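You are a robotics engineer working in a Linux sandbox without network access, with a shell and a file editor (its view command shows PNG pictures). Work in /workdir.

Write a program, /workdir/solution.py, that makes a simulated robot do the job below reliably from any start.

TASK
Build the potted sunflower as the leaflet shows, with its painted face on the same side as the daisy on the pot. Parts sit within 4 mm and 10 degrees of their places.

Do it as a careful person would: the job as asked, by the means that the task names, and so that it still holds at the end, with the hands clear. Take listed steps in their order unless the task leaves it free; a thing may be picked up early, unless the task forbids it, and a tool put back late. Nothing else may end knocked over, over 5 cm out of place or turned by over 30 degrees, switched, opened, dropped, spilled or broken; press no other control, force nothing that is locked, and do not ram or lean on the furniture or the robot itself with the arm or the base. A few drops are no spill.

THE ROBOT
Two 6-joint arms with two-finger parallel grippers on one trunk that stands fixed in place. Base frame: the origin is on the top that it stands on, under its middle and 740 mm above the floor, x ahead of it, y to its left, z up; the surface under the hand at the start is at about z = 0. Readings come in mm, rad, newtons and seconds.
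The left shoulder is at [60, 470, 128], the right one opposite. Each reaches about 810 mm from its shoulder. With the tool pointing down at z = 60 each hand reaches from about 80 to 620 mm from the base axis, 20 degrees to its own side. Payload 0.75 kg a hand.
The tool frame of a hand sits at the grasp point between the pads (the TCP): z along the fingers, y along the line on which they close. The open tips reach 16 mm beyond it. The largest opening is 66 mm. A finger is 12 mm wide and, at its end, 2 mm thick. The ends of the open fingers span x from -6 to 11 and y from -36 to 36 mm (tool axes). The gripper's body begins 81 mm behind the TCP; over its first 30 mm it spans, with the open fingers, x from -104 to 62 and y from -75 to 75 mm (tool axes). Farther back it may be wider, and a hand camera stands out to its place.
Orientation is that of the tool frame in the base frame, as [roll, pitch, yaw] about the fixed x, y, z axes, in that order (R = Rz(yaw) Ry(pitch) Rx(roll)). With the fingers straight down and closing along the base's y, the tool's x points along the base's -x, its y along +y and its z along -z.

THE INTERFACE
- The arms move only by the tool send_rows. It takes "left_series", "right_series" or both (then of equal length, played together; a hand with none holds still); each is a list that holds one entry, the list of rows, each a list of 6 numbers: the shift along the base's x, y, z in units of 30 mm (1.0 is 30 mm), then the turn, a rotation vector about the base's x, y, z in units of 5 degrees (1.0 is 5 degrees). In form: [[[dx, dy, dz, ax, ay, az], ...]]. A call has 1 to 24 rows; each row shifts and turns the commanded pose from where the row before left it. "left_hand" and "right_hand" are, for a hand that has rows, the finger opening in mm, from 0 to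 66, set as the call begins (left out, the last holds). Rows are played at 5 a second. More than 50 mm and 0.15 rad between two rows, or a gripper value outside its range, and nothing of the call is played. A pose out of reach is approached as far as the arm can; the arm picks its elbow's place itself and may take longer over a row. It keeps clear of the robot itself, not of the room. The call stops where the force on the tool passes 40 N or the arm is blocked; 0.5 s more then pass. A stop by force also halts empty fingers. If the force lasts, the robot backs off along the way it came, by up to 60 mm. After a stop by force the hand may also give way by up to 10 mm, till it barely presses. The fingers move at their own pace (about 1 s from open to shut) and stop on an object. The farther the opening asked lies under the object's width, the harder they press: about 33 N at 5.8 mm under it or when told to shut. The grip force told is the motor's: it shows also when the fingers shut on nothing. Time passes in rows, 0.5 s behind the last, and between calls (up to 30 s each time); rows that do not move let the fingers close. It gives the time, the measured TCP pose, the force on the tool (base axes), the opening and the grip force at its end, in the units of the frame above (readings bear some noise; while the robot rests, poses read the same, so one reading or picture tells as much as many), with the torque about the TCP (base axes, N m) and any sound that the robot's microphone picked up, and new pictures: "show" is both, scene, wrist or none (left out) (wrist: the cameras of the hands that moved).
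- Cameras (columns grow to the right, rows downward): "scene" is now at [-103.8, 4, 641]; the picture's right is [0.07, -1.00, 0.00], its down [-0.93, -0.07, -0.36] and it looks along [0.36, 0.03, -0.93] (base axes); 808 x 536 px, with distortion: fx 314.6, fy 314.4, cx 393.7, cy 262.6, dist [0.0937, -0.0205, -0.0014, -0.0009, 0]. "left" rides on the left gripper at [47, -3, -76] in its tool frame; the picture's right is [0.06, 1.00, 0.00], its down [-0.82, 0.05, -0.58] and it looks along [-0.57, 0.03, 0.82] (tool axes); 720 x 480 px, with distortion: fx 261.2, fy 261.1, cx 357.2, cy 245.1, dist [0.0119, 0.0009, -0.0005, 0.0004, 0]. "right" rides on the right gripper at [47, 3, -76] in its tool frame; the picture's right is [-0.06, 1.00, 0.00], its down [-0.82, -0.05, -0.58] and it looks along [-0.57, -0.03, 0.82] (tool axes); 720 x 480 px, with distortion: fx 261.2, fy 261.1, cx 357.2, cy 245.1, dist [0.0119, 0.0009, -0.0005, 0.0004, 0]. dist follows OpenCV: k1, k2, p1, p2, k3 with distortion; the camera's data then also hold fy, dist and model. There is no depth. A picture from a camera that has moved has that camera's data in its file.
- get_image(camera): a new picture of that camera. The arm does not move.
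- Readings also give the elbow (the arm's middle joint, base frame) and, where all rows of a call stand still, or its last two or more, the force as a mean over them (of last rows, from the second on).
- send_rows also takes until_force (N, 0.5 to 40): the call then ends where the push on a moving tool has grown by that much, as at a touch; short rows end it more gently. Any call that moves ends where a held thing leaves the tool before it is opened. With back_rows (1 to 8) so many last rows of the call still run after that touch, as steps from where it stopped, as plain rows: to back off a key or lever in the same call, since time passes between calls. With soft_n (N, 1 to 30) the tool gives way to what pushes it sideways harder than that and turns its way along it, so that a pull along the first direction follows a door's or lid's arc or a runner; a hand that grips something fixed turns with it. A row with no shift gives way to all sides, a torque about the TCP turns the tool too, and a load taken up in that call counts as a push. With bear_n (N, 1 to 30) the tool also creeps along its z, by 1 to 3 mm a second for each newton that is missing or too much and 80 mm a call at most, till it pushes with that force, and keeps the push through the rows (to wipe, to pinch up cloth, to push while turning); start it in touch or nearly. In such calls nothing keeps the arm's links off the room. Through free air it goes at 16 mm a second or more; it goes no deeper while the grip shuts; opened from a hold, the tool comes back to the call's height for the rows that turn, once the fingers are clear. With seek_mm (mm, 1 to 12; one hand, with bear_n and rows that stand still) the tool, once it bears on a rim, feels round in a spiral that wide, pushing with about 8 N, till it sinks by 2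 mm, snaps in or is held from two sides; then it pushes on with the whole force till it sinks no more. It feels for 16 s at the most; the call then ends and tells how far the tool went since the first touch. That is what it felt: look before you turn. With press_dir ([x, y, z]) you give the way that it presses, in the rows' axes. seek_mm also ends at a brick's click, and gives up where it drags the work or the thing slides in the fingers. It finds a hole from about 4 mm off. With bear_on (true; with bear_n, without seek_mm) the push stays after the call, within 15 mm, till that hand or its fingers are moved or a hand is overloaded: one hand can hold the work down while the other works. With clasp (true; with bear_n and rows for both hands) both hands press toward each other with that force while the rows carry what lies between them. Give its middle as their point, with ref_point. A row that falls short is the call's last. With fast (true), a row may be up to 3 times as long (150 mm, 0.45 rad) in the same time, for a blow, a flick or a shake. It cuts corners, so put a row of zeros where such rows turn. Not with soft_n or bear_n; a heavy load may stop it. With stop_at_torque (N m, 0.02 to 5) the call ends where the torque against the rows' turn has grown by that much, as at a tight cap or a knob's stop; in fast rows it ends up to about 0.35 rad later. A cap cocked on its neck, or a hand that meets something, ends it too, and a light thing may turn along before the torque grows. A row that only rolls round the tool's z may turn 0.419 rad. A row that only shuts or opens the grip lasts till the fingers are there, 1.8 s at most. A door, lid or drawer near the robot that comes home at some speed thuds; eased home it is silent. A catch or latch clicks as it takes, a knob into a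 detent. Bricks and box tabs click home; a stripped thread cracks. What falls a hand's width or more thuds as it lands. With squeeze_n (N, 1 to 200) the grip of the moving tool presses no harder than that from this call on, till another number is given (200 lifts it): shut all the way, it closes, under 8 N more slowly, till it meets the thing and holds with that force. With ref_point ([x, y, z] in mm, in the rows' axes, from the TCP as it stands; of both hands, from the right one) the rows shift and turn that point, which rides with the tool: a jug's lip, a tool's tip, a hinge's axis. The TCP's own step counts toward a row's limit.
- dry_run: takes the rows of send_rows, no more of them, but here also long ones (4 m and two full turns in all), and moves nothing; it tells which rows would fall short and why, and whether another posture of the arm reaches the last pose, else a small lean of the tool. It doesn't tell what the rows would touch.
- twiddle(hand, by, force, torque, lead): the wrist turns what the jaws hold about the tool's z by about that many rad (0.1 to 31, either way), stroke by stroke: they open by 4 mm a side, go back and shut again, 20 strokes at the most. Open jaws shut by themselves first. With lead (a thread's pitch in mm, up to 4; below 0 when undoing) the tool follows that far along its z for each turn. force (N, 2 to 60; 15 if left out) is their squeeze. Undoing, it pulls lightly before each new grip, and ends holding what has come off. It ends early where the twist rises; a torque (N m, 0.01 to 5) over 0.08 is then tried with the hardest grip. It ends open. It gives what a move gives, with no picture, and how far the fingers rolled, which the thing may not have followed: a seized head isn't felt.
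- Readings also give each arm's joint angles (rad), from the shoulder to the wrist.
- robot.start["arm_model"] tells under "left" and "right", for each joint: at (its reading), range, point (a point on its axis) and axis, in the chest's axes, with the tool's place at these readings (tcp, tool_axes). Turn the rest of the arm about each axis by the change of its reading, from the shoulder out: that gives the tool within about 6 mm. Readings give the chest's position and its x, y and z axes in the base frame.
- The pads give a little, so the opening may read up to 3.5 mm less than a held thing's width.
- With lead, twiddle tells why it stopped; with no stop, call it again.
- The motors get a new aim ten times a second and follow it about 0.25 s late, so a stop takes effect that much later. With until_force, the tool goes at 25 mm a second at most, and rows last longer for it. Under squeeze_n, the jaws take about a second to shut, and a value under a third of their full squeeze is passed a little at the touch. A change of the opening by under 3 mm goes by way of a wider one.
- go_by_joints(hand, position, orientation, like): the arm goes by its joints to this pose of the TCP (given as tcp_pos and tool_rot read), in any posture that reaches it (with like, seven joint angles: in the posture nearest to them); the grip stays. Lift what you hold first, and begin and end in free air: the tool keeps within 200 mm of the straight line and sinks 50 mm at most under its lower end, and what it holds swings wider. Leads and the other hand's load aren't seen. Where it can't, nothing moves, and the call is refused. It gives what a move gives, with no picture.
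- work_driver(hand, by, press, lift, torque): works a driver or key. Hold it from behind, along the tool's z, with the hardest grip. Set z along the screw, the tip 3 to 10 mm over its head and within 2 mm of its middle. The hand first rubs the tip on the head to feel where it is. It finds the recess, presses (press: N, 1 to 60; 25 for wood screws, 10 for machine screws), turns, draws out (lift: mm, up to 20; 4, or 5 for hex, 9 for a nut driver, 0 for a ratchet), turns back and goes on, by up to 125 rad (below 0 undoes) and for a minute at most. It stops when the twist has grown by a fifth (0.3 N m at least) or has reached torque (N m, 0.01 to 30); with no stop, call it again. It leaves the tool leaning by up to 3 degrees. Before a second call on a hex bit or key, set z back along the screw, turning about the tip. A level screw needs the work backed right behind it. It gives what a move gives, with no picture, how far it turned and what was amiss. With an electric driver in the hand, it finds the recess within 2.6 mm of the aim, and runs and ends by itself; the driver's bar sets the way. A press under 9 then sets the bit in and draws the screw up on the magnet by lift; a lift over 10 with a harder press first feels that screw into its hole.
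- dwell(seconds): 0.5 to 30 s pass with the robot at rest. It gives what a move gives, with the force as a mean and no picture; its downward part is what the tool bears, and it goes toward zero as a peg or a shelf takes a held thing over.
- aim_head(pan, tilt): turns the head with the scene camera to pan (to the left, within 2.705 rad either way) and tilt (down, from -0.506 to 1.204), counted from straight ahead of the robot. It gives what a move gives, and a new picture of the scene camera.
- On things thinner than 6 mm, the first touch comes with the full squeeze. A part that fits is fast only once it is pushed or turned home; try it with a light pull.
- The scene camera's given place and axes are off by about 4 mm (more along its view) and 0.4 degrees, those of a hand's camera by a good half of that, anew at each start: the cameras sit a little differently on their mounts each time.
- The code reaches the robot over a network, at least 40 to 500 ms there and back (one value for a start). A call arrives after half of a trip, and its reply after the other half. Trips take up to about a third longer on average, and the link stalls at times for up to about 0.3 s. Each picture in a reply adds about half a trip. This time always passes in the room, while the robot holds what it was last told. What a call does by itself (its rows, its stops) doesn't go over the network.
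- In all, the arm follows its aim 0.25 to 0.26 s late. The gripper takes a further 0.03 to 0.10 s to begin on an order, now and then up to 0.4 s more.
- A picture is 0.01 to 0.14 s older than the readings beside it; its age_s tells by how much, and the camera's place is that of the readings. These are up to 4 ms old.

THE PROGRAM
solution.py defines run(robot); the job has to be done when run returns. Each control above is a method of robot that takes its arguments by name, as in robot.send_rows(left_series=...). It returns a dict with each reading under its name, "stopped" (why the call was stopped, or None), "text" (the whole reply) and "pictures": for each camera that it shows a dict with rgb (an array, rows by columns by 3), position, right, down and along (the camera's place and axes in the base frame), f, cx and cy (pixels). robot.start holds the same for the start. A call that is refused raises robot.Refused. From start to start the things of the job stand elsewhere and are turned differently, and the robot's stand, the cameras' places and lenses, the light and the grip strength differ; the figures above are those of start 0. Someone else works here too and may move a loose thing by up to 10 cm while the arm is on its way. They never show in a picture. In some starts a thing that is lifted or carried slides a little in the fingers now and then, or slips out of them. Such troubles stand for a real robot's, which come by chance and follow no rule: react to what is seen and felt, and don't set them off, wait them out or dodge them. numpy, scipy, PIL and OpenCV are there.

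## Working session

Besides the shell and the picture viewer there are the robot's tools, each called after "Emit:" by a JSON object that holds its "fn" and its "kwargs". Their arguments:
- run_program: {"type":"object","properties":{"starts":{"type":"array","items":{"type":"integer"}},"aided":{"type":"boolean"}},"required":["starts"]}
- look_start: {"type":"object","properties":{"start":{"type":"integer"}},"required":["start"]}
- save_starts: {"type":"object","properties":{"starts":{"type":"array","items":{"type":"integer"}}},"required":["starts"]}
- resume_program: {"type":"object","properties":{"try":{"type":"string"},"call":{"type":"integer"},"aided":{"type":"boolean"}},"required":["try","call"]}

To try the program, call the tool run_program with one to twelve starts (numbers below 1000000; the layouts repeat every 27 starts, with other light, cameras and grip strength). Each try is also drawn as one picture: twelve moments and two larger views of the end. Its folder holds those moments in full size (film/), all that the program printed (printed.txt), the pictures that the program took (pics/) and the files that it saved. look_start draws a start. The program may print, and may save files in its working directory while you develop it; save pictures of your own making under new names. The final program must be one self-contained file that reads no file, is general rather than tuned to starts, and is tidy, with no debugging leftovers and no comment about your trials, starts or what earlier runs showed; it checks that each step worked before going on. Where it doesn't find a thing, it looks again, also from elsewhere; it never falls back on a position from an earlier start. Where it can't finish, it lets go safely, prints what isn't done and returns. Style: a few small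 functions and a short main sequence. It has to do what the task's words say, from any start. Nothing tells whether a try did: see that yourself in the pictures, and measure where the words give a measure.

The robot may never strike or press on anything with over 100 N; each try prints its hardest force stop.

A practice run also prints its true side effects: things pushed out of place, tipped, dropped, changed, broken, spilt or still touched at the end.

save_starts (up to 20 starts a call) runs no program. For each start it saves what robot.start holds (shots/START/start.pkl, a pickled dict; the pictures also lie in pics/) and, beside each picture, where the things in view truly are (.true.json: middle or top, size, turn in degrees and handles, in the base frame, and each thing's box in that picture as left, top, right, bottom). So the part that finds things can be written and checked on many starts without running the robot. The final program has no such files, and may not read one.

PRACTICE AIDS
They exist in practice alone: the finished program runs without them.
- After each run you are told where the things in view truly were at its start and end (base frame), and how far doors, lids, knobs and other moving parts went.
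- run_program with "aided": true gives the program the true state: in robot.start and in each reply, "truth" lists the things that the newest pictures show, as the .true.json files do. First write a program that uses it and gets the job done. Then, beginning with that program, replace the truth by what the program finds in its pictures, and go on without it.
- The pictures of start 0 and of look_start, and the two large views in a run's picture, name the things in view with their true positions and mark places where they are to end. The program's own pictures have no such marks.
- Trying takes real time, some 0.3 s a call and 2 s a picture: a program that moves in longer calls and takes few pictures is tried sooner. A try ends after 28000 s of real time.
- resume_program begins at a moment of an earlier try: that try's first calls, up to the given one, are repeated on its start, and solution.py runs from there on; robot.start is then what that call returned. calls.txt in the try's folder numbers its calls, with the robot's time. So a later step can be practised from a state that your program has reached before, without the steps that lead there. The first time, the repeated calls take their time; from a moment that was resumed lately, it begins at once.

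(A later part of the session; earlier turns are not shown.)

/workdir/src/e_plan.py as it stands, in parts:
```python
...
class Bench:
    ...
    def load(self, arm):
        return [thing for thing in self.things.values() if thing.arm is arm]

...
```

```bash
cd /workdir && grep -v TRUTH runs/012_start13/log.txt | awk -F'[][ ]' '$2>=258 && $2<=304' | cut -c1-330; echo ......; awk -F'[][ ]' '$2>=362' runs/012_start13/log.txt | grep -v "TRUTH.*clip" | cut -c1-300 | head -120
```

```text
[258 494s] fit sight_in ['clip', 'stem'] 69/84 107/167 67/71 99/174 64/71 16/19 [-0.5 -3.6 -0.8  0.9 -0.1  6. ] [ 0.1 -0.5 -0.   0.8 -0.5  2.8]
[258 494s] sight_in ['clip'] 1.0s  stem[-0.6 -0.2  1.8]y91.5t0.5/0 clip[-2.2 -0.3  1.9]y179.6t3.7/4
[260 497s]   glide right (8,) -> True 2 calls, miss [ 0.3  0.1 -0.2  1.4 -0.6 -0.4] w 14.9
[261 498s]   settle right (0.7, 2) -> None 1 calls, miss [-0.  -0.  -0.1  0.5 -0.1  0.3] w 14.9
[262 499s] fit sight_in ['clip', 'stem'] 69/85 106/167 68/71 99/173 65/66 102/174 72/78 13/17 [-0.3 -0.  -0.  -0.1  0.1  0.4] [-0.1 -0.1 -0.3 -0.  -0.4 -0.2]
[262 499s] sight_in ['clip'] 1.3s  stem[-1.  -0.3  1.6]y91.2t0.5/0 clip[-2.1 -0.7  2.1]y179.5t0.5/0
[262 499s]   settle right (0.45, 2) -> None 0 calls, miss [ 0.   0.2  0.3  0.4 -0.1  1.1] w 14.9
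[264 502s]   glide right (2, 7) -> False 2 calls, miss [-0.4  0.2  0.3  0.7  2.1  2. ] w 14.9
[264 502s]       (0.5 1.3 11.4 F2) (0.7 2.1 2.0 F3)
[266 504s]   glide right (8,) -> True 2 calls, miss [-0.  -0.  -0.1  0.3 -0.9  1.9] w 14.9
[268 506s]   settle right (0.7, 2) -> None 2 calls, miss [ 0.  -0.  -0.1  0.4 -0.5  1.3] w 14.9
[269 506s] fit sight_in ['clip', 'stem'] 71/86 113/168 68/71 99/176 67/67 100/178 67/74 14/16 [-0.2 -0.1  0.1 -0.2  0.3 -0.1] [-0.2  0.2 -0.2 -0.5 -0.6  0. ]
[269 506s] sight_in ['clip'] 1.1s  stem[-1.8 -0.   1.6]y91.0t0.3/0 clip[-2.6  0.1  1.5]y179.1t0.4/0
[279 516s]   settle right (0.45, 2) -> None 10 calls, miss [ 0.4 -0.   0.1 -0.5 -0.1  1.7] w 14.9
[286 522s]   glide right (2, 7) -> True 7 calls, miss [ 0.8 -0.1  0.1 -0.1  1.   5.9] w 14.9
[286 522s]       (-0.1 1.0 11.5 F4) (0.1 0.8 4.5 F1) (0.0 -0.5 4.7 F1) (0.2 0.1 4.2 F2) (0.2 0.0 4.3 F0) (-0.6 -1.9 10.1 F-4) (-0.1 1.0 5.9 F2)
[287 523s]   glide right (8,) -> True 1 calls, miss [-0.1  0.1  0.1 -0.8 -3.5 -0.5] w 14.9
[289 525s]   settle right (0.7, 2) -> None 2 calls, miss [-0.1  0.1  0.1 -0.2 -0.6 -0.5] w 14.9
[290 526s] fit sight_in ['clip', 'stem'] 70/86 111/169 68/71 98/173 61/63 95/165 73/78 12/17 [ 0.1  0.  -0.1  0.4 -0.4  0.3] [ 0.1 -0.1 -0.2  0.5  0.5 -0.4]
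[290 526s] sight_in ['clip'] 1.0s  stem[-2.1 -0.3  1.2]y90.8t0.5/0 clip[-1.5 -0.2  1.4]y179.2t0.5/0
[298 533s]   settle right (0.45, 2) -> None 8 calls, miss [-0.3  0.1 -0.1 -0.1  0.1 -2.7] w 14.9
[303 538s]   glide right (2, 7) -> True 5 calls, miss [ 0.8 -0.3  0.  -0.8 -0.7  8.4] w 14.9
[303 538s]       (-0.2 0.4 8.3 F4) (-0.3 -0.2 8.3 F7) (0.3 -0.3 8.3 F5) (-0.0 -0.8 8.2 F11) (-0.8 -0.7 8.4 F7)
[303 538s] !! place Trouble('the clip does not go in')
[303 538s] !! add Trouble('the clip does not go in')
......
[362 654s] fit sight_in ['clip', 'stem'] 59/59 92/94 57/63 87/137 66/69 14/18 [-0.2 -0.2 -0.6  0.   0.1  0.4] [ 0.3 -0.3  0.1  0.1  0.5  0.4]
[362 654s] sight_in ['clip'] 0.6s  stem[-1.7 -0.3  1.7]y90.9t0.9/0 clip[-2.2 -0.1  1.9]y179.5t0.9/1
[363 655s]   glide right (8,) -> True 1 calls, miss [-0.9 -0.1  0.2  0.4  1.3 -6.5] w 15.2
[364 656s]   settle right (0.7, 2) -> None 1 calls, miss [-0.1 -0.1 -0.4  0.3  0.3 -1.9] w 15.2
[365 657s] fit sight_in ['clip', 'stem'] 58/59 92/95 57/63 87/139 49/55 79/126 66/73 15/19 [-0.4 -0.2 -0.2  0.1 -0.1  0.3] [-0.2  0.1  0.1 -0.1 -0.4 -0.3]
[365 657s] sight_in ['clip'] 1.1s  stem[-2.  -1.2  1.4]y91.0t0.7/0 clip[-2.4 -0.   2.1]y179.7t0.7/1
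[365 657s]   settle right (0.45, 2) -> None 0 calls, miss [-0.1  0.2 -0.3  0.3  0.3 -0.8] w 15.2
[371 663s]   glide right (2, 7) -> True 6 calls, miss [-0.  -0.  -0.1 -0.2 -0.3  1.1] w 15.2
[371 663s]       (0.1 0.6 8.8 F3) (0.1 1.1 7.9 F2) (-0.2 0.2 5.3 F3) (-0.2 -0.2 3.0 F3) (-0.2 -0.6 3.0 F0) (-0.2 -0.3 1.1 F2)
[372 664s]   glide right (7, 10) -> True 1 calls, miss [-0.1  0.3  0.7 -1.2  0.3 -1.3] w 15.2
[372 664s]       (-1.2 0.3 -1.3 F3)
[378 669s]   glide right (3, 10) -> False 6 calls, miss [ 2.2 -0.4  0.3 -0.2  0.7 24.5] w 15.3
[378 669s]       (-1.4 1.2 25.2 F3) (-1.1 1.2 25.1 F4) (-1.0 0.9 25.1 F7) (-0.8 -0.4 24.9 F9) (-0.8 -0.9 24.8 F12) (-0.2 0.7 24.5 F19)
[383 675s]   glide right (15, 22) -> True 3 calls, miss [-0.3  0.1  0.4  0.3 -0.2 -1.8] w 31.4
[384 677s] let_go ['clip'] 0.1s  clip[-3.3  1.4  0.4]y-179.6t1.8/0
[385 678s] place ['clip'] 3.1s 
[385 678s] fit sight_in ['clip', 'stem'] 79/83 60/109 103/106 12/16 [-0.6 -1.6 -0.3  1.9  1.3  0.3] [-0.3  0.6 -0.   0.3  0.6  0.3]
[385 678s] fit sight_in ['clip', 'stem'] 79/83 59/108 103/106 11/16 [-0.6 -1.6 -0.3  1.8  1.3  0.4] [-0.4  0.6 -0.   0.3  0.6  0. ]
[385 678s] fit sight_in ['clip', 'stem'] 80/83 58/110 103/106 10/15 [-0.7 -1.6 -0.3  1.8  1.2  1.1] [-0.4  0.8 -0.   0.   0.5 -1.6]
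[385 678s] fit sight_in ['clip', 'stem'] 80/83 59/105 101/104 12/15 [-0.7 -1.7 -0.2  1.8  1.2  0.2] [-0.6  1.  -0.1  0.4  0.7  0.7]
[385 678s] fit sight_in ['clip', 'stem'] 79/83 59/108 101/105 10/15 [-0.7 -1.6 -0.2  1.8  1.3  0.4] [-0.3  0.5 -0.   0.3  0.6 -0.1]
[385 678s] fit sight_in ['clip', 'stem'] 79/83 57/103 101/104 14/17 [-0.6 -1.6 -0.3  1.6  1.  -0.2] [-2.4  3.6  0.1  1.4  1.5  1.5]
[385 678s] fit sight_in ['clip', 'stem'] 79/83 58/108 101/104 10/14 [-0.6 -1.7 -0.2  1.9  1.4  0. ] [-0.3  0.3  0.1  0.4  0.6  1.2]
[385 678s] fit sight_in ['clip', 'stem'] 79/83 56/106 103/106 14/18 [-0.6 -1.7 -0.3  1.9  1.3 -0.1] [-0.4  0.5 -0.   0.5  0.7  1.5]
[385 678s] sight_in ['clip'] 3.0s  stem[-1.2 -1.5  2. ]y90.9t0.6/0 clip[-1.7 -0.3  0.6]y-179.8t0.1/0
[385 678s] is_seated ['clip'] 3.0s True [-1.9 -1.5 -1. ] [ 0.5 -0.4  0.3]
[385 678s] add ['clip'] 9.8s 
[397 721s] survey [] 2.5s  leaflet[-1.4 -1.  -0.5]y-1.0t0.0/0 pot[0.3 0.3 2. ]y76.0t0.0/0 disc[-0.7  3.9  0. ]y-2.0t0.0/93 leaves[-1.8 -0.4 -1.5]y-179.7t0.5/0 stem[-1.2 -1.5  2. ]y90.9t0.6/0 clip[-1.7 -0.3  0.6]y-179.8t0.1/0
[404 741s] fit locate ['disc', 'disc'] 90/146 34/136 117/170 [ 4.1 -0.   3.7  1.8  2.7  0. ]
[404 741s] fit locate ['disc', 'disc'] 87/146 35/137 117/170 [ 4.1 -0.  -4.2  0.9  4.3 -0.4]
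[404 741s] fit locate ['disc', 'disc'] 89/146 32/137 117/170 [ 4.1 -0.   3.7 -3.4  4.9 -0. ]
[404 741s] fit locate ['disc', 'disc'] 88/145 31/137 117/170 [  4.1  -0.  -12.2   3.1   8.2  -0.5]
[404 741s] fit locate ['disc', 'disc'] 89/145 29/137 117/170 [ 4.1  0.  -4.2  2.5  2.2 -0.3]
[404 741s] fit locate ['disc', 'disc'] 50/170 106/177 38/144 [  5.1  -0.    4.5 -10.3   5.   10.9]
[404 741s] fit locate ['disc', 'disc'] 48/157 46/146 39/176 [-7.1  0.  -5.  11.8 -2.4  4.8]
[404 741s] fit locate ['disc', 'disc'] 88/146 32/137 117/170 [ 4.1 -0.   3.7 -4.4  4.2 -0. ]
[404 741s] fit locate ['disc', 'disc'] 84/146 43/136 114/171 [ 4.1 -0.  11.7 -7.9  3.   0.1]
[404 741s] fit locate ['disc', 'disc'] 25/133 22/176 16/112 [ 3.3 -0.  -6.7  4.5 -3.5 18.8]
[404 741s] shows_face [] 0.0s True
[404 741s] locate ['disc'] 6.8s  disc[0.5 0.9 0. ]y1.7t4.1/93
[405 750s] choose_grasp ['disc'] 0.1s left width 1.2 back 6 worth 3 lean 5
[408 758s]   settle left (2, 5) -> None 1 calls, miss [-0.1  1.  -0.1  0.4  1.5  1.6] w 65.7
[409 759s] fit pick ['disc'] 158/187 [ 0.3  0.  -0.5 -0.1 -0.2 -0.1]
[417 768s]   glide left (12,) -> True 7 calls, miss [ 0.   0.3 -0.2 -0.6  1.9  1.1] w 17.0
[418 769s]   settle left () -> None 1 calls, miss [-0.2 -0.2 -0.5 -0.2 -0.2  0.7] w 17.0
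[420 772s]    TRUTH sunflower disc [154.0, 258.0, 70.0] -122.0 94 -> [153.0, 261.0, 70.0] -121.0 94
[420 772s]    TRUTH sunflower disc holder [157.0, 256.0, 16.0] -122.0 0 -> [156.0, 259.0, 16.0] -121.0 0
[421 772s]    TRUTH sunflower disc [153.0, 261.0, 70.0] -121.0 94 -> [153.0, 261.0, 76.0] -121.0 94
[422 773s]    TRUTH sunflower disc [153.0, 261.0, 76.0] -121.0 94 -> [154.0, 260.0, 84.0] -121.0 93
[423 774s]    TRUTH sunflower disc [154.0, 260.0, 84.0] -121.0 93 -> [154.0, 258.0, 91.0] -121.0 94
[424 775s]    TRUTH sunflower disc [154.0, 258.0, 91.0] -121.0 94 -> [154.0, 258.0, 98.0] -121.0 95
[424 775s]   glide left (6, 22) -> True 5 calls, miss [-0.1 -0.1  0.3  0.3 -0.4  0.1] w 0.3
[424 775s]       (-1.5 2.5 -27.5 F-2) (-1.4 2.5 -21.9 F-2) (-0.4 1.2 -14.2 F-3) (0.1 -0.0 -7.1 F-3) (0.3 -0.4 0.1 F-2)
[425 776s]    TRUTH sunflower disc [154.0, 258.0, 98.0] -121.0 95 -> [154.0, 258.0, 111.0] -121.0 95
[425 776s]   glide left (15, 22) -> True 1 calls, miss [-0.   0.   0.2 -0.6  0.1  0.3] w 0.3
[425 776s] pick ['disc'] 0.7s  disc[-0.5  1.5 -0.4]y0.4t4.5/95 clip[-1.7 -0.3  0.6]y-179.8t0.1/0
[426 780s]    TRUTH sunflower disc [154.0, 258.0, 111.0] -121.0 95 -> [161.0, 23.0, 288.0] -76.0 89
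[428 781s]    TRUTH sunflower disc [163.0, 23.0, 288.0] -76.0 89 -> [165.0, 24.0, 290.0] -75.0 90
[429 782s]   settle left (2, 4) -> None 3 calls, miss [ 0.2  0.5  0.4  2.4 -0.4 -0.2] w 0.3
[435 800s] fit sight_in ['disc', 'clip'] 146/150 88/93 124/144 85/90 93/129 13/13 [ 0.   1.  -0.2 -0.4 -0.2  1. ] [ 0.4 -0.4 -0.6 -0.2  1.8 -2.4]
[435 800s] sight_in ['disc'] 0.5s  disc[-0.1  1.7 -0.8]y0.6t1.4/90 clip[ 0.1  0.3 -1.8]y179.6t0.6/0
[436 801s]    TRUTH sunflower disc [163.0, 25.0, 291.0] -75.0 90 -> [163.0, 25.0, 283.0] -76.0 91
[437 802s]    TRUTH sunflower disc [163.0, 25.0, 283.0] -76.0 91 -> [163.0, 27.0, 276.0] -76.0 91
[437 802s]   glide left (8,) -> True 2 calls, miss [-0.  -0.1 -0.1  0.   0.8 -0.4] w 0.3
[441 805s]    TRUTH sunflower disc [163.0, 28.0, 276.0] -76.0 91 -> [162.0, 28.0, 279.0] -76.0 91
[444 808s]   settle left (0.7, 2) -> None 7 calls, miss [-0.5 -0.2 -0.1 -0.3  0.7  3. ] w 0.3
[445 809s] fit sight_in ['disc', 'clip'] 145/149 89/92 126/143 82/88 139/151 82/89 99/127 20/20 [-0.   2.   0.7 -2.  -0.3 -0.9] [-0.5  0.2 -0.   1.3  0.   1. ]
[445 809s] sight_in ['disc'] 0.8s  disc[-0.  -0.3  0.7]y-0.1t1.4/91 clip[ 0.3 -1.  -0.7]y179.5t0.2/0
[446 810s]    TRUTH sunflower disc [163.0, 27.0, 278.0] -76.0 91 -> [163.0, 25.0, 271.0] -76.0 91
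[448 812s]    TRUTH sunflower disc [162.0, 25.0, 269.0] -76.0 90 -> [163.0, 27.0, 273.0] -76.0 90
[451 815s]    TRUTH sunflower disc [164.0, 28.0, 273.0] -75.0 90 -> [164.0, 28.0, 276.0] -75.0 90
[455 818s]   settle left (0.45, 2) -> None 10 calls, miss [-0.3 -0.   0.2  1.7  0.7  3.1] w 0.3
[457 820s]    TRUTH sunflower disc [166.0, 27.0, 278.0] -75.0 90 -> [167.0, 26.0, 275.0] -75.0 90
[458 820s]    TRUTH sunflower disc [167.0, 26.0, 275.0] -75.0 90 -> [167.0, 25.0, 271.0] -75.0 90
[458 820s]   glide left (2, 7) -> False 3 calls, miss [-0.4 -0.2  0.2  2.4 -1.3  7.9] w 0.3
[458 820s]       (1.9 0.2 13.9 F1) (2.2 -0.7 11.6 F3) (2.4 -1.3 7.9 F7)
[459 821s]    TRUTH sunflower disc [167.0, 25.0, 271.0] -75.0 90 -> [165.0, 30.0, 274.0] -75.0 90
[459 821s]   glide left (8,) -> True 1 calls, miss [ 0.7  0.1  0.1  0.3  3.  -2.8] w 0.3
[461 823s]   settle left (0.7, 2) -> None 2 calls, miss [-0.  -0.  -0.  -0.4  0.5  1.1] w 0.3
[462 824s] fit sight_in ['disc', 'clip'] 146/149 86/92 126/143 81/89 131/149 84/90 96/126 26/29 [-0.   0.3 -0.1 -0.1  0.3 -0.9] [-0.   0.   0.1  0.3  0.2  0.9]
[462 824s] sight_in ['disc'] 1.0s  disc[ 0.1 -0.5  1.8]y0.6t0.2/90 clip[-0.5 -0.2  0.2]y179.6t0.2/0
[463 826s]   settle left (0.45, 2) -> None 1 calls, miss [-0.  -0.1 -0.  -0.4 -0.1  1.7] w 0.3
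[466 828s]    TRUTH sunflower disc [164.0, 25.0, 273.0] -76.0 90 -> [164.0, 25.0, 267.0] -76.0 90
[468 830s]    TRUTH sunflower disc [164.0, 25.0, 267.0] -76.0 90 -> [163.0, 25.0, 262.0] -76.0 90
[470 831s]   glide left (2, 7) -> True 7 calls, miss [ 0.3  0.2 -0.2 -1.2 -0.9 -1.1] w 0.3
[470 831s]       (-0.3 -0.6 10.2 F2) (-0.2 -0.9 9.8 F3) (-0.2 -1.1 4.0 F4) (-0.2 -1.1 3.7 F3) (-1.0 -1.5 -1.5 F3) (-1.2 -1.0 -1.1 F3) (-1.2 -0.9 -1.1 F2)
[471 832s]    TRUTH sunflower disc [163.0, 25.0, 262.0] -76.0 90 -> [163.0, 26.0, 258.0] -76.0 90
[471 832s]   glide left (7, 10) -> True 1 calls, miss [-0.2  0.1 -0.2 -1.3 -0.3  0.8] w 0.3
[471 832s]       (-1.3 -0.3 0.8 F4)
[477 838s]   glide left (3, 10) -> False 6 calls, miss [-2.  -0.6 -0.2 -0.8  2.7 24.1] w 0.3
[477 838s]       (-1.3 0.1 26.5 F4) (-1.4 0.6 24.3 F3) (-1.0 0.3 24.3 F6) (-0.6 1.2 24.1 F8) (-0.7 2.0 24.2 F11) (-0.8 2.7 24.1 F16)
[478 838s]    TRUTH leaf pair [165.0, 26.0, 114.0] 105.0 0 -> [163.0, 28.0, 115.0] 105.0 2
[478 838s]    TRUTH sunflower disc [164.0, 28.0, 254.0] -76.0 90 -> [160.0, 31.0, 255.0] -76.0 89
[479 840s]    TRUTH sunflower disc [160.0, 31.0, 255.0] -76.0 89 -> [168.0, 28.0, 254.0] -75.0 86
[485 846s]   glide left (15, 22) -> True 6 calls, miss [-0.  -0.1  0.1  0.8  1.6 -0.7] w 16.2
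[486 848s] let_go ['disc'] 0.1s  disc[-6.5  2.6  2.2]y-0.5t1.9/87
[487 849s] place ['disc'] 3.7s 
[487 849s] fit sight_in ['disc', 'clip'] 157/201 50/50 79/183 22/47 [ 0.1 -0.1  0.5  1.5  0.1 -1.4] [ 0.3  0.1  1.  -0.7 -2.1 -0.1]
[487 849s] sight_in ['disc'] 0.5s  disc[-6.   1.1  0.9]y-0.1t1.9/87 clip[-1.7 -0.1  0.1]y-178.3t0.3/0
[487 849s] is_seated ['disc'] 0.5s False [-3.3 -0.1 -0.7] [-1.3 -1.5 -0.8]
[487 849s] !! add Trouble('the disc does not sit right')
[487 849s] recover [] 0.0s 
[491 861s] survey [] 1.1s  leaflet[ 2.6 -1.8 -0.5]y2.0t0.0/0 pot[1.9 3.4 2.1]y76.0t0.0/0 disc[-6.   1.1  0.9]y-0.1t1.9/87 leaves[-1.8 -0.4 -0.5]y-179.7t0.5/0 stem[-1.2 -0.5  2. ]y90.9t0.6/0 clip[-1.7 -0.1  0.1]y-178.3t0.3/0
[497 874s] fit locate ['disc', 'disc'] 126/160 174/198 141/171 [-2.1  0.  -0.   2.8  6.5 -2. ]
[497 874s] shows_face [] 0.0s True
[497 874s] locate ['disc'] 1.1s  disc[ 1.  -0.  -1.2]y-0.1t3.5/87
[497 874s] fit sight_in ['disc', 'clip'] 123/158 11/11 174/198 32/33 141/171 29/31 [ 0.   0.3  0.1  0.1 -0.3  0.3] [-1.3  0.6 -0.6  0.   2.4 -1.1]
[497 874s] sight_in ['disc'] 0.7s  disc[ 0.7 -0.2 -0.9]y-0.1t3.3/87 clip[ 0.4  0.6 -1. ]y-178.9t1.1/0
[497 874s] is_seated ['disc'] 0.7s True [-0.8  2.5 -1.3] [-2.1 -1.8 -0.2]
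[497 874s] add ['disc'] 3.1s 
```

```bash
cd /workdir && cat > tmp/ends.py <<'E'
import pickle,sys
for d in sys.argv[1:]:
    R=pickle.load(open(d+'/log.pkl','rb')); last={}
    for r in R:
        for t in r.get('truth') or []: last[t['name']]=t
    print(d)
    for n,t in last.items():
        if n in('daisy pot','square stem','leaf pair','disc clip','sunflower disc'): print('  ',n,t['centre'],t['yaw'],t['tilt'],{k:v for k,v in t.items() if k not in('name','centre','yaw','tilt','box','boxes')})
E
python3 tmp/ends.py runs/012_start21 runs/012_start13; ls runs/012_start13 | grep -v fit_; awk -F'[][ ]' '$2>=335' runs/012_start21/log.txt | cut -c1-250 | tail -32
```

```text
runs/012_start21
   daisy pot [177.0, -24.0, 36.0] 77.0 0 {'size': [107.0, 107.0, 72.0], 'foot_top_z': [0.0, 72.0]}
   square stem [177.0, -24.0, 112.0] -13.0 0 {'size': [22.0, 22.0, 150.0], 'foot_top_z': [37.0, 187.0]}
   leaf pair [177.0, -24.0, 114.0] 77.0 0 {'size': [134.0, 29.0, 31.0], 'foot_top_z': [99.0, 130.0]}
   disc clip [178.0, -24.0, 192.0] 77.0 0 {'size': [40.0, 26.0, 41.0], 'foot_top_z': [171.0, 212.0]}
   sunflower disc [177.0, -24.0, 254.0] 78.0 90 {'size': [120.0, 120.0, 1.0], 'foot_top_z': [189.0, 319.0]}
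runs/012_start13
   daisy pot [164.0, 26.0, 36.0] -76.0 0 {'size': [107.0, 107.0, 72.0], 'foot_top_z': [0.0, 72.0]}
   square stem [165.0, 26.0, 112.0] -166.0 0 {'size': [22.0, 22.0, 150.0], 'foot_top_z': [37.0, 187.0]}
   leaf pair [165.0, 27.0, 114.0] 105.0 0 {'size': [134.0, 29.0, 31.0], 'foot_top_z': [99.0, 130.0]}
   disc clip [164.0, 26.0, 192.0] 104.0 0 {'size': [40.0, 26.0, 41.0], 'foot_top_z': [171.0, 212.0]}
   sunflower disc [167.0, 28.0, 254.0] -75.0 87 {'size': [120.0, 120.0, 1.0], 'foot_top_z': [191.0, 317.0]}
calls.txt
film
film.png
log.pkl
log.txt
pics
printed.txt
solution.py
[337 595s]   glide left (2, 7) -> True 5 calls, miss [ 0.4  0.1  0.2 -0.4  0.7 -0.6] w 0.0
[337 595s]       (0.3 -0.8 8.7 F3) (0.2 -1.9 2.7 F5) (0.1 -0.2 2.9 F5) (-0.1 0.3 1.2 F5) (-0.4 0.7 -0.6 F5)
[338 596s]    TRUTH sunflower disc [177.0, -23.0, 263.0] 78.0 90 -> [177.0, -24.0, 258.0] 78.0 90
[338 596s]   glide left (7, 10) -> True 1 calls, miss [-0.1 -0.1  0.2 -0.2 -0.  -0. ] w 0.0
[338 596s]       (-0.2 -0.0 -0.0 F3)
[339 596s]    TRUTH sunflower disc [177.0, -24.0, 258.0] 78.0 90 -> [177.0, -23.0, 254.0] 78.0 90
[344 601s]   glide left (3, 10) -> False 6 calls, miss [-1.8 -0.3  0.1 -0.1  2.6 23.7] w 0.0
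[344 601s]       (-0.3 0.6 24.2 F4) (-0.3 0.7 23.7 F6) (-0.3 0.7 23.7 F6) (-0.0 0.8 23.6 F9) (-0.5 1.8 23.8 F11) (-0.1 2.6 23.7 F14)
[346 604s]    TRUTH sunflower disc [178.0, -21.0, 254.0] 78.0 90 -> [177.0, -24.0, 254.0] 78.0 90
[349 606s]   glide left (15, 22) -> True 3 calls, miss [-0.   0.  -0.1 -0.  -0.7 -0.3] w 16.3
[350 609s] let_go ['disc'] 0.1s  disc[-1.5  3.6 -0.8]y0.3t0.0/90
[351 610s] place ['disc'] 3.5s 
[351 610s] fit sight_in ['disc', 'clip'] 130/175 45/57 184/233 49/49 [-0.  -0.3 -0.1 -2.4 -0.5  0.2] [-0.4  0.2  0.2  0.7 -0.1 -0. ]
[351 610s] sight_in ['disc'] 0.4s  disc[-1.5  1.2 -0.6]y0.2t0.3/90 clip[-2.6  1.4 -1.2]y1.7t0.3/0
[351 610s] is_seated ['disc'] 0.4s True [-0.3 -0.4 -0.9] [ 0.3 -0.5 -0.4]
[351 610s] add ['disc'] 8.2s 
```

```bash
cd /workdir && grep -v "^\[[0-9 s]*\]       " runs/012_start0/log.txt | grep -v " settle \| glide \|fit calibrate" | grep -v "TRUTH \(square\|leaf\|disc clip\)" | cut -c1-250 | head -90
```

```text
[1 1s] survey [] 1.2s  leaflet[ 5.9 -4.  -0.5]y-1.0t0.0/0
[4 9s] survey [] 2.4s  leaflet[ 5.9 -7.7 -0.5]y-1.0t0.0/0 pot[ 5.2 -3.7  2.1]y111.0t0.0/0 disc[ 7.  -5.1  0. ]y-1.0t0.0/93 leaves[-2.7 -2.4  3.6]y-177.0t0.0/0 stem[ 4.6 -4.5  0. ]y150.0t0.0/0 clip[ 0.2 -5.   3.5]y-5.0t0.0/0
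[49 151s] daisy_turn [] 0.2s -110
[49 151s] calibrate [] 14.8s  pot[-1.1  1.8  2.1]y0.6t0.0/0
[50 156s] find_wall [] 0.1s [680 644]
[50 156s] prepare [] 18.8s 
[51 158s] survey [] 2.5s  leaflet[ 5.8 -7.9 -0.5]y-1.0t0.0/0 pot[ 5.3 -3.9  2.1]y111.0t0.0/0 disc[ 7.  -5.3  0. ]y-1.0t0.0/93 leaves[-2.8 -2.3  3.6]y-177.0t0.0/0 stem[ 4.6 -4.5  0. ]y150.0t0.0/0 clip[ 0.3 -5.   3.5]y-5.0t0.0/0
[59 184s] fit locate ['stem', 'stem'] 87/130 38/177 66/139 [ 0.1  0.1 -6.7  4.2  7.4 -0.7]
[59 184s] fit locate ['stem', 'stem'] 100/129 111/174 111/140 [-0.1  0.1 -0.   0.4 -0.6 -0.9]
[59 184s] locate ['stem'] 1.8s  stem[ 0.2  2.7 -0.9]y90.0t0.2/0
[59 184s] choose_grasp ['stem'] 0.1s right width 10 back 0 worth 3 lean 0
[63 195s] fit pick ['stem'] 66/80 [ 0.   0.   0.4  0.9  0.1 -0.2]
[81 214s] pick ['stem'] 0.5s  pot[-1.1  1.8  2.1]y0.6t0.0/0 stem[-1.3  2.3 -1.8]y-89.7t0.2/0
[82 215s] fit place ['stem'] 97/115 [-0.  -0.1 -0.2 -0.3  0.1 -1. ]
[93 248s] fit sight_in ['stem', 'pot'] 88/119 218/225 90/112 160/164 95/104 190/190 [ 0.1  0.1  0.3 -0.5 -0.3  0.8] [-0.1  0.  -0.2  0.9 -0.3  0.7]
[93 248s] sight_in ['stem'] 0.9s  pot[-1.7  1.1  2.7]y0.4t0.1/0 stem[-0.8  1.5 -1. ]y-89.6t0.1/0
[97 253s] fit sight_in ['stem', 'pot'] 88/119 220/226 92/113 158/164 97/114 151/156 95/101 183/186 [ 0.   0.  -0.1  0.   0.3  0. ] [-0.1 -0.   0.1  0.1 -0.1 -0.1]
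[97 253s] sight_in ['stem'] 1.1s  pot[-1.9  1.   2.6]y0.6t0.1/0 stem[-1.4  1.4 -0.9]y-89.6t0.2/0
[121 279s] let_go ['stem'] 0.1s  stem[-1.8  3.  -1.5]y-89.2t1.6/0
[122 280s] place ['stem'] 4.2s 
[122 280s] fit sight_in ['stem', 'pot'] 98/144 135/142 71/84 175/181 [ 0.2 -1.   0.   0.6  0.2  1.4] [ 0.1 -0.1 -0.  -1.  -0.3 -0.7]
[122 280s] sight_in ['stem'] 0.4s  pot[-1.9  2.   1.9]y0.6t0.1/0 stem[-1.9  2.3 -0.1]y-89.2t0.6/0
[122 280s] is_seated ['stem'] 0.4s True [-1.  -0.4  0. ] [-0.2  0.7  0.2]
[122 280s] add ['stem'] 9.5s 
[125 290s] survey [] 1.1s  leaflet[ 5.7 -4.3 -0.5]y-1.0t0.0/0 pot[ 3.2 -4.7  2.1]y111.0t0.0/0 disc[ 7.  -5.2  0. ]y-1.0t0.0/93 leaves[-2.7 -2.5  3.6]y-177.0t0.0/0 stem[-1.9  2.3 -0.1]y-89.2t0.6/0 clip[ 0.3 -5.   3.5]y-5.0t0.0/0
[131 307s] fit locate ['leaves', 'leaves'] 186/193 196/208 188/195 [-0.1 -0.  -2.6  1.1 -8.3 -4.4]
[131 307s] locate ['leaves'] 1.3s  leaves[ 2.9  3.7 -0.8]y-179.6t0.1/0
[131 307s] choose_grasp ['leaves'] 0.3s right width 24 back 0 worth 3 lean 30
[135 316s] fit pick ['leaves'] 238/248 [ 0.3  0.  -0.3  0.5  0.6 -0. ]
[149 332s] pick ['leaves'] 0.8s  leaves[ 2.5  4.6 -0.7]y-179.9t0.1/0 stem[-1.9  2.3 -0.1]y-89.2t0.6/0
[150 333s] fit place ['leaves'] 278/285 [-0.1 -0.2  0.1 -0.3 -0.2  0.3]
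[159 358s] fit sight_in ['leaves', 'stem'] 144/168 131/156 24/42 155/170 196/214 24/25 [-2.  -0.  -4.1 -0.7  0.1  0.5] [ 0.3 -0.6 -0.  -0.4  0.4 -1.4]
[159 358s] sight_in ['leaves'] 0.6s  leaves[-1.3  1.8 -0.5]y-179.6t0.5/1 stem[-1.4  2.6 -1.5]y-89.2t0.1/0
[164 363s] fit sight_in ['leaves', 'stem'] 140/167 128/154 18/32 157/170 35/56 155/167 223/249 60/61 [-2.2  0.1 -3.5  0.   0.   0.3] [-0.  -0.1 -0.2 -0.1 -0.1 -0.1]
[164 363s] sight_in ['leaves'] 1.1s  leaves[-0.6  2.2 -0.8]y-179.3t0.0/0 stem[-1.4  2.7 -1.5]y-89.4t0.2/0
[182 381s] fit sight_in ['leaves', 'stem'] 139/167 128/154 16/31 156/169 41/59 152/167 227/254 60/61 [-0.  -0.   0.   0.  -0.  -0.2] [-0.  -0.   0.   0.2  0.1  0.2]
[182 381s] sight_in ['leaves'] 0.9s  leaves[-0.7  1.7 -1.2]y-179.2t0.1/0 stem[-1.4  2.4 -1.3]y-89.4t0.2/0
[220 420s] let_go ['leaves'] 0.1s  leaves[-0.6  4.6 -1.8]y179.9t1.3/0
[221 420s] place ['leaves'] 4.1s 
[221 420s] fit sight_in ['leaves', 'stem'] 116/125 67/72 115/133 49/54 [-0.5 -1.3  0.6  2.5 -0.5  0.2] [0.6 0.8 0.1 0.5 0.2 0.8]
[221 420s] sight_in ['leaves'] 0.4s  leaves[-1.9  2.6 -1.6]y-179.6t0.2/0 stem[-1.4  1.9 -0.6]y-89.3t0.8/0
[221 420s] is_seated ['leaves'] 0.4s True [-0.4 -0.9 -2.7] [-0.8 -0.6  0.7]
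[221 420s] add ['leaves'] 7.7s 
[225 434s] survey [] 1.6s  leaflet[ 5.7 -4.3 -0.5]y-1.0t0.0/0 pot[353.3 235.7   2.1]y111.0t0.0/0 disc[ 7.  -5.2  0. ]y-1.0t0.0/93 leaves[-1.9  2.6 -1.6]y-179.6t0.2/0 stem[-1.4  1.9 -0.6]y-89.3t0.8/0 clip[ 0.3 -5.   3.5]y-5.0t0.0/0
[243 492s] !! calibrate Trouble('the pot is not where it was seen')
[243 492s] !! add Trouble('the pot is not where it was seen')
[243 492s] recover [] 0.0s 
[246 503s] survey [] 2.3s  leaflet[ 5.7 -4.3 -0.5]y-1.0t0.0/0 pot[347.3 238.4   2.1]y111.0t0.0/0 disc[ 7.1 -5.3  0. ]y-1.0t0.0/93 leaves[353.3 235.7   1.6]y-70.0t0.0/0 stem[353.3 235.7   0. ]y21.0t0.0/0 clip[ 0.2 -5.   3.5]y-5.0t0.0/0
[252 521s] fit locate ['clip', 'clip'] 94/104 93/103 104/110 [ 0.1  0.2  5.7  1.5  5.8 -2.8]
[252 521s] locate ['clip'] 1.5s  clip[-0.4  1.   0.7]y0.7t0.2/0
[252 521s] choose_grasp ['clip'] 2.0s right width 15.5 back 0 worth 3 lean 0
[256 533s] fit pick ['clip'] 108/114 [-0.   0.2  0.4 -0.6 -0.3  0.7]
[273 551s] pick ['clip'] 2.6s  stem[353.3 235.7   0. ]y21.0t0.0/0 clip[-0.9  1.3  2.2]y1.1t0.7/0
[274 552s] fit place ['clip'] 86/96 [ 0.  -1.9 -0.1  0.6  0.2 -0.4]
[289 572s] let_go ['clip'] 0.1s  clip[1.6 2.5 7.1]y0.3t1.6/0
[289 572s] set_down ['clip'] 0.8s 
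[289 572s] !! place Trouble('the clip has to be gripped anew')
[289 572s] !! add Trouble('the clip has to be gripped anew')
[289 572s] recover [] 0.0s 
[291 576s] survey [] 1.9s  leaflet[ 5.7 -4.3 -0.5]y-1.0t0.0/0 pot[354.2 235.    2.1]y111.0t0.0/0 disc[ 7.  -5.5  0. ]y-1.0t0.0/93 leaves[353.3 235.7   1.6]y-70.0t0.0/0 stem[353.3 235.7   0. ]y21.0t0.0/0 clip[ 2.3 -3.2  3.5]y0.0t0.0/0
[298 595s] fit locate ['clip', 'clip'] 100/107 95/101 90/100 [ 0.  -0.1 -0.2  5.6  4.1 -3. ]
[298 595s] locate ['clip'] 1.0s  clip[1.5 3.7 0.5]y-0.2t0.1/0
[298 595s] choose_grasp ['clip'] 0.8s right width 15.5 back 0 worth 3 lean 0
[304 608s] fit pick ['clip'] 107/113 [-0.1  0.6  0.2 -0.5 -0.2  0.4]
[316 622s] pick ['clip'] 1.2s  stem[353.3 235.7   0. ]y21.0t0.0/0 clip[1.1 2.5 1.4]y-0.1t0.8/0
[317 622s] fit place ['clip'] 84/95 [ 0.  -0.  -0.5  0.   0.3 -0.9]
[332 641s] let_go ['clip'] 0.1s  clip[1.7 2.6 1.9]y0.9t1.6/0
[332 641s] set_down ['clip'] 0.7s 
[332 641s] !! place Trouble('the clip has to be gripped anew')
[332 641s] !! add Trouble('the clip has to be gripped anew')
[332 641s] recover [] 0.0s 
[334 645s] survey [] 2.0s  leaflet[ 5.7 -4.3 -0.5]y-1.0t0.0/0 pot[347.2 238.4   2.1]y111.0t0.0/0 disc[ 7.  -5.2  0. ]y-1.0t0.0/93 leaves[353.3 235.7   1.6]y-70.0t0.0/0 stem[353.3 235.7   0. ]y21.0t0.0/0 clip[ 2.  -3.8  3.5]y-2.0t0.0/0
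[341 670s] fit locate ['clip', 'clip'] 77/99 95/103 94/103 [ 0.4  0.6  2.2  7.2  2.2 -3.3]
[341 670s] locate ['clip'] 1.2s  clip[1.1 3.6 0.2]y0.2t0.7/0
[341 670s] choose_grasp ['clip'] 1.3s right width 15.5 back 0 worth 3 lean 0
[346 678s] fit pick ['clip'] 106/111 [-0.3  0.1  0.1 -0.5 -0.3  0.5]
[365 698s] pick ['clip'] 1.7s  stem[353.3 235.7   0. ]y21.0t0.0/0 clip[1.5 3.5 1.3]y0.2t0.6/0
[366 699s] fit place ['clip'] 86/98 [ 0.7 -0.  -0.3  0.6 -0.4 -1. ]
[379 718s] let_go ['clip'] 0.1s  clip[-0.9  3.1  2.4]y0.7t3.1/0
[379 718s] set_down ['clip'] 0.8s 
[379 718s] !! place Trouble('the clip has to be gripped anew')
[379 718s] !! add Trouble('the clip has to be gripped anew')
[379 718s] recover [] 0.0s 
[381 722s] survey [] 2.0s  leaflet[ 5.7 -4.3 -0.5]y-1.0t0.0/0 pot[347.5 238.3   2.1]y111.0t0.0/0 disc[ 7.  -5.5  0. ]y-1.0t0.0/93 leaves[353.3 235.7   1.6]y-70.0t0.0/0 stem[353.3 235.7   0. ]y21.0t0.0/0 clip[ 2.8 -5.5 -5.5]y170.0t0.0/0
[389 748s] fit locate ['clip', 'clip'] 103/108 128/131 78/101 [-0.3 -0.  10.7  7.3 -4.4  6.2]
[389 748s] locate ['clip'] 1.2s  clip[0.1 2.6 0.7]y-179.3t0.3/0
[389 748s] choose_grasp ['clip'] 1.2s right width 15.5 back 0 worth 3 lean 0
[392 755s] fit pick ['clip'] 103/113 [ 0.4  0.3  0.3 -0.9 -0.3  0.4]
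[409 774s] pick ['clip'] 1.5s  stem[353.3 235.7   0. ]y21.0t0.0/0 clip[0.9 2.5 1.2]y-179.0t0.4/0
[410 774s] fit place ['clip'] 89/99 [-0.2 -2.1 -0.1  0.5 -0.6 -0.4]
```

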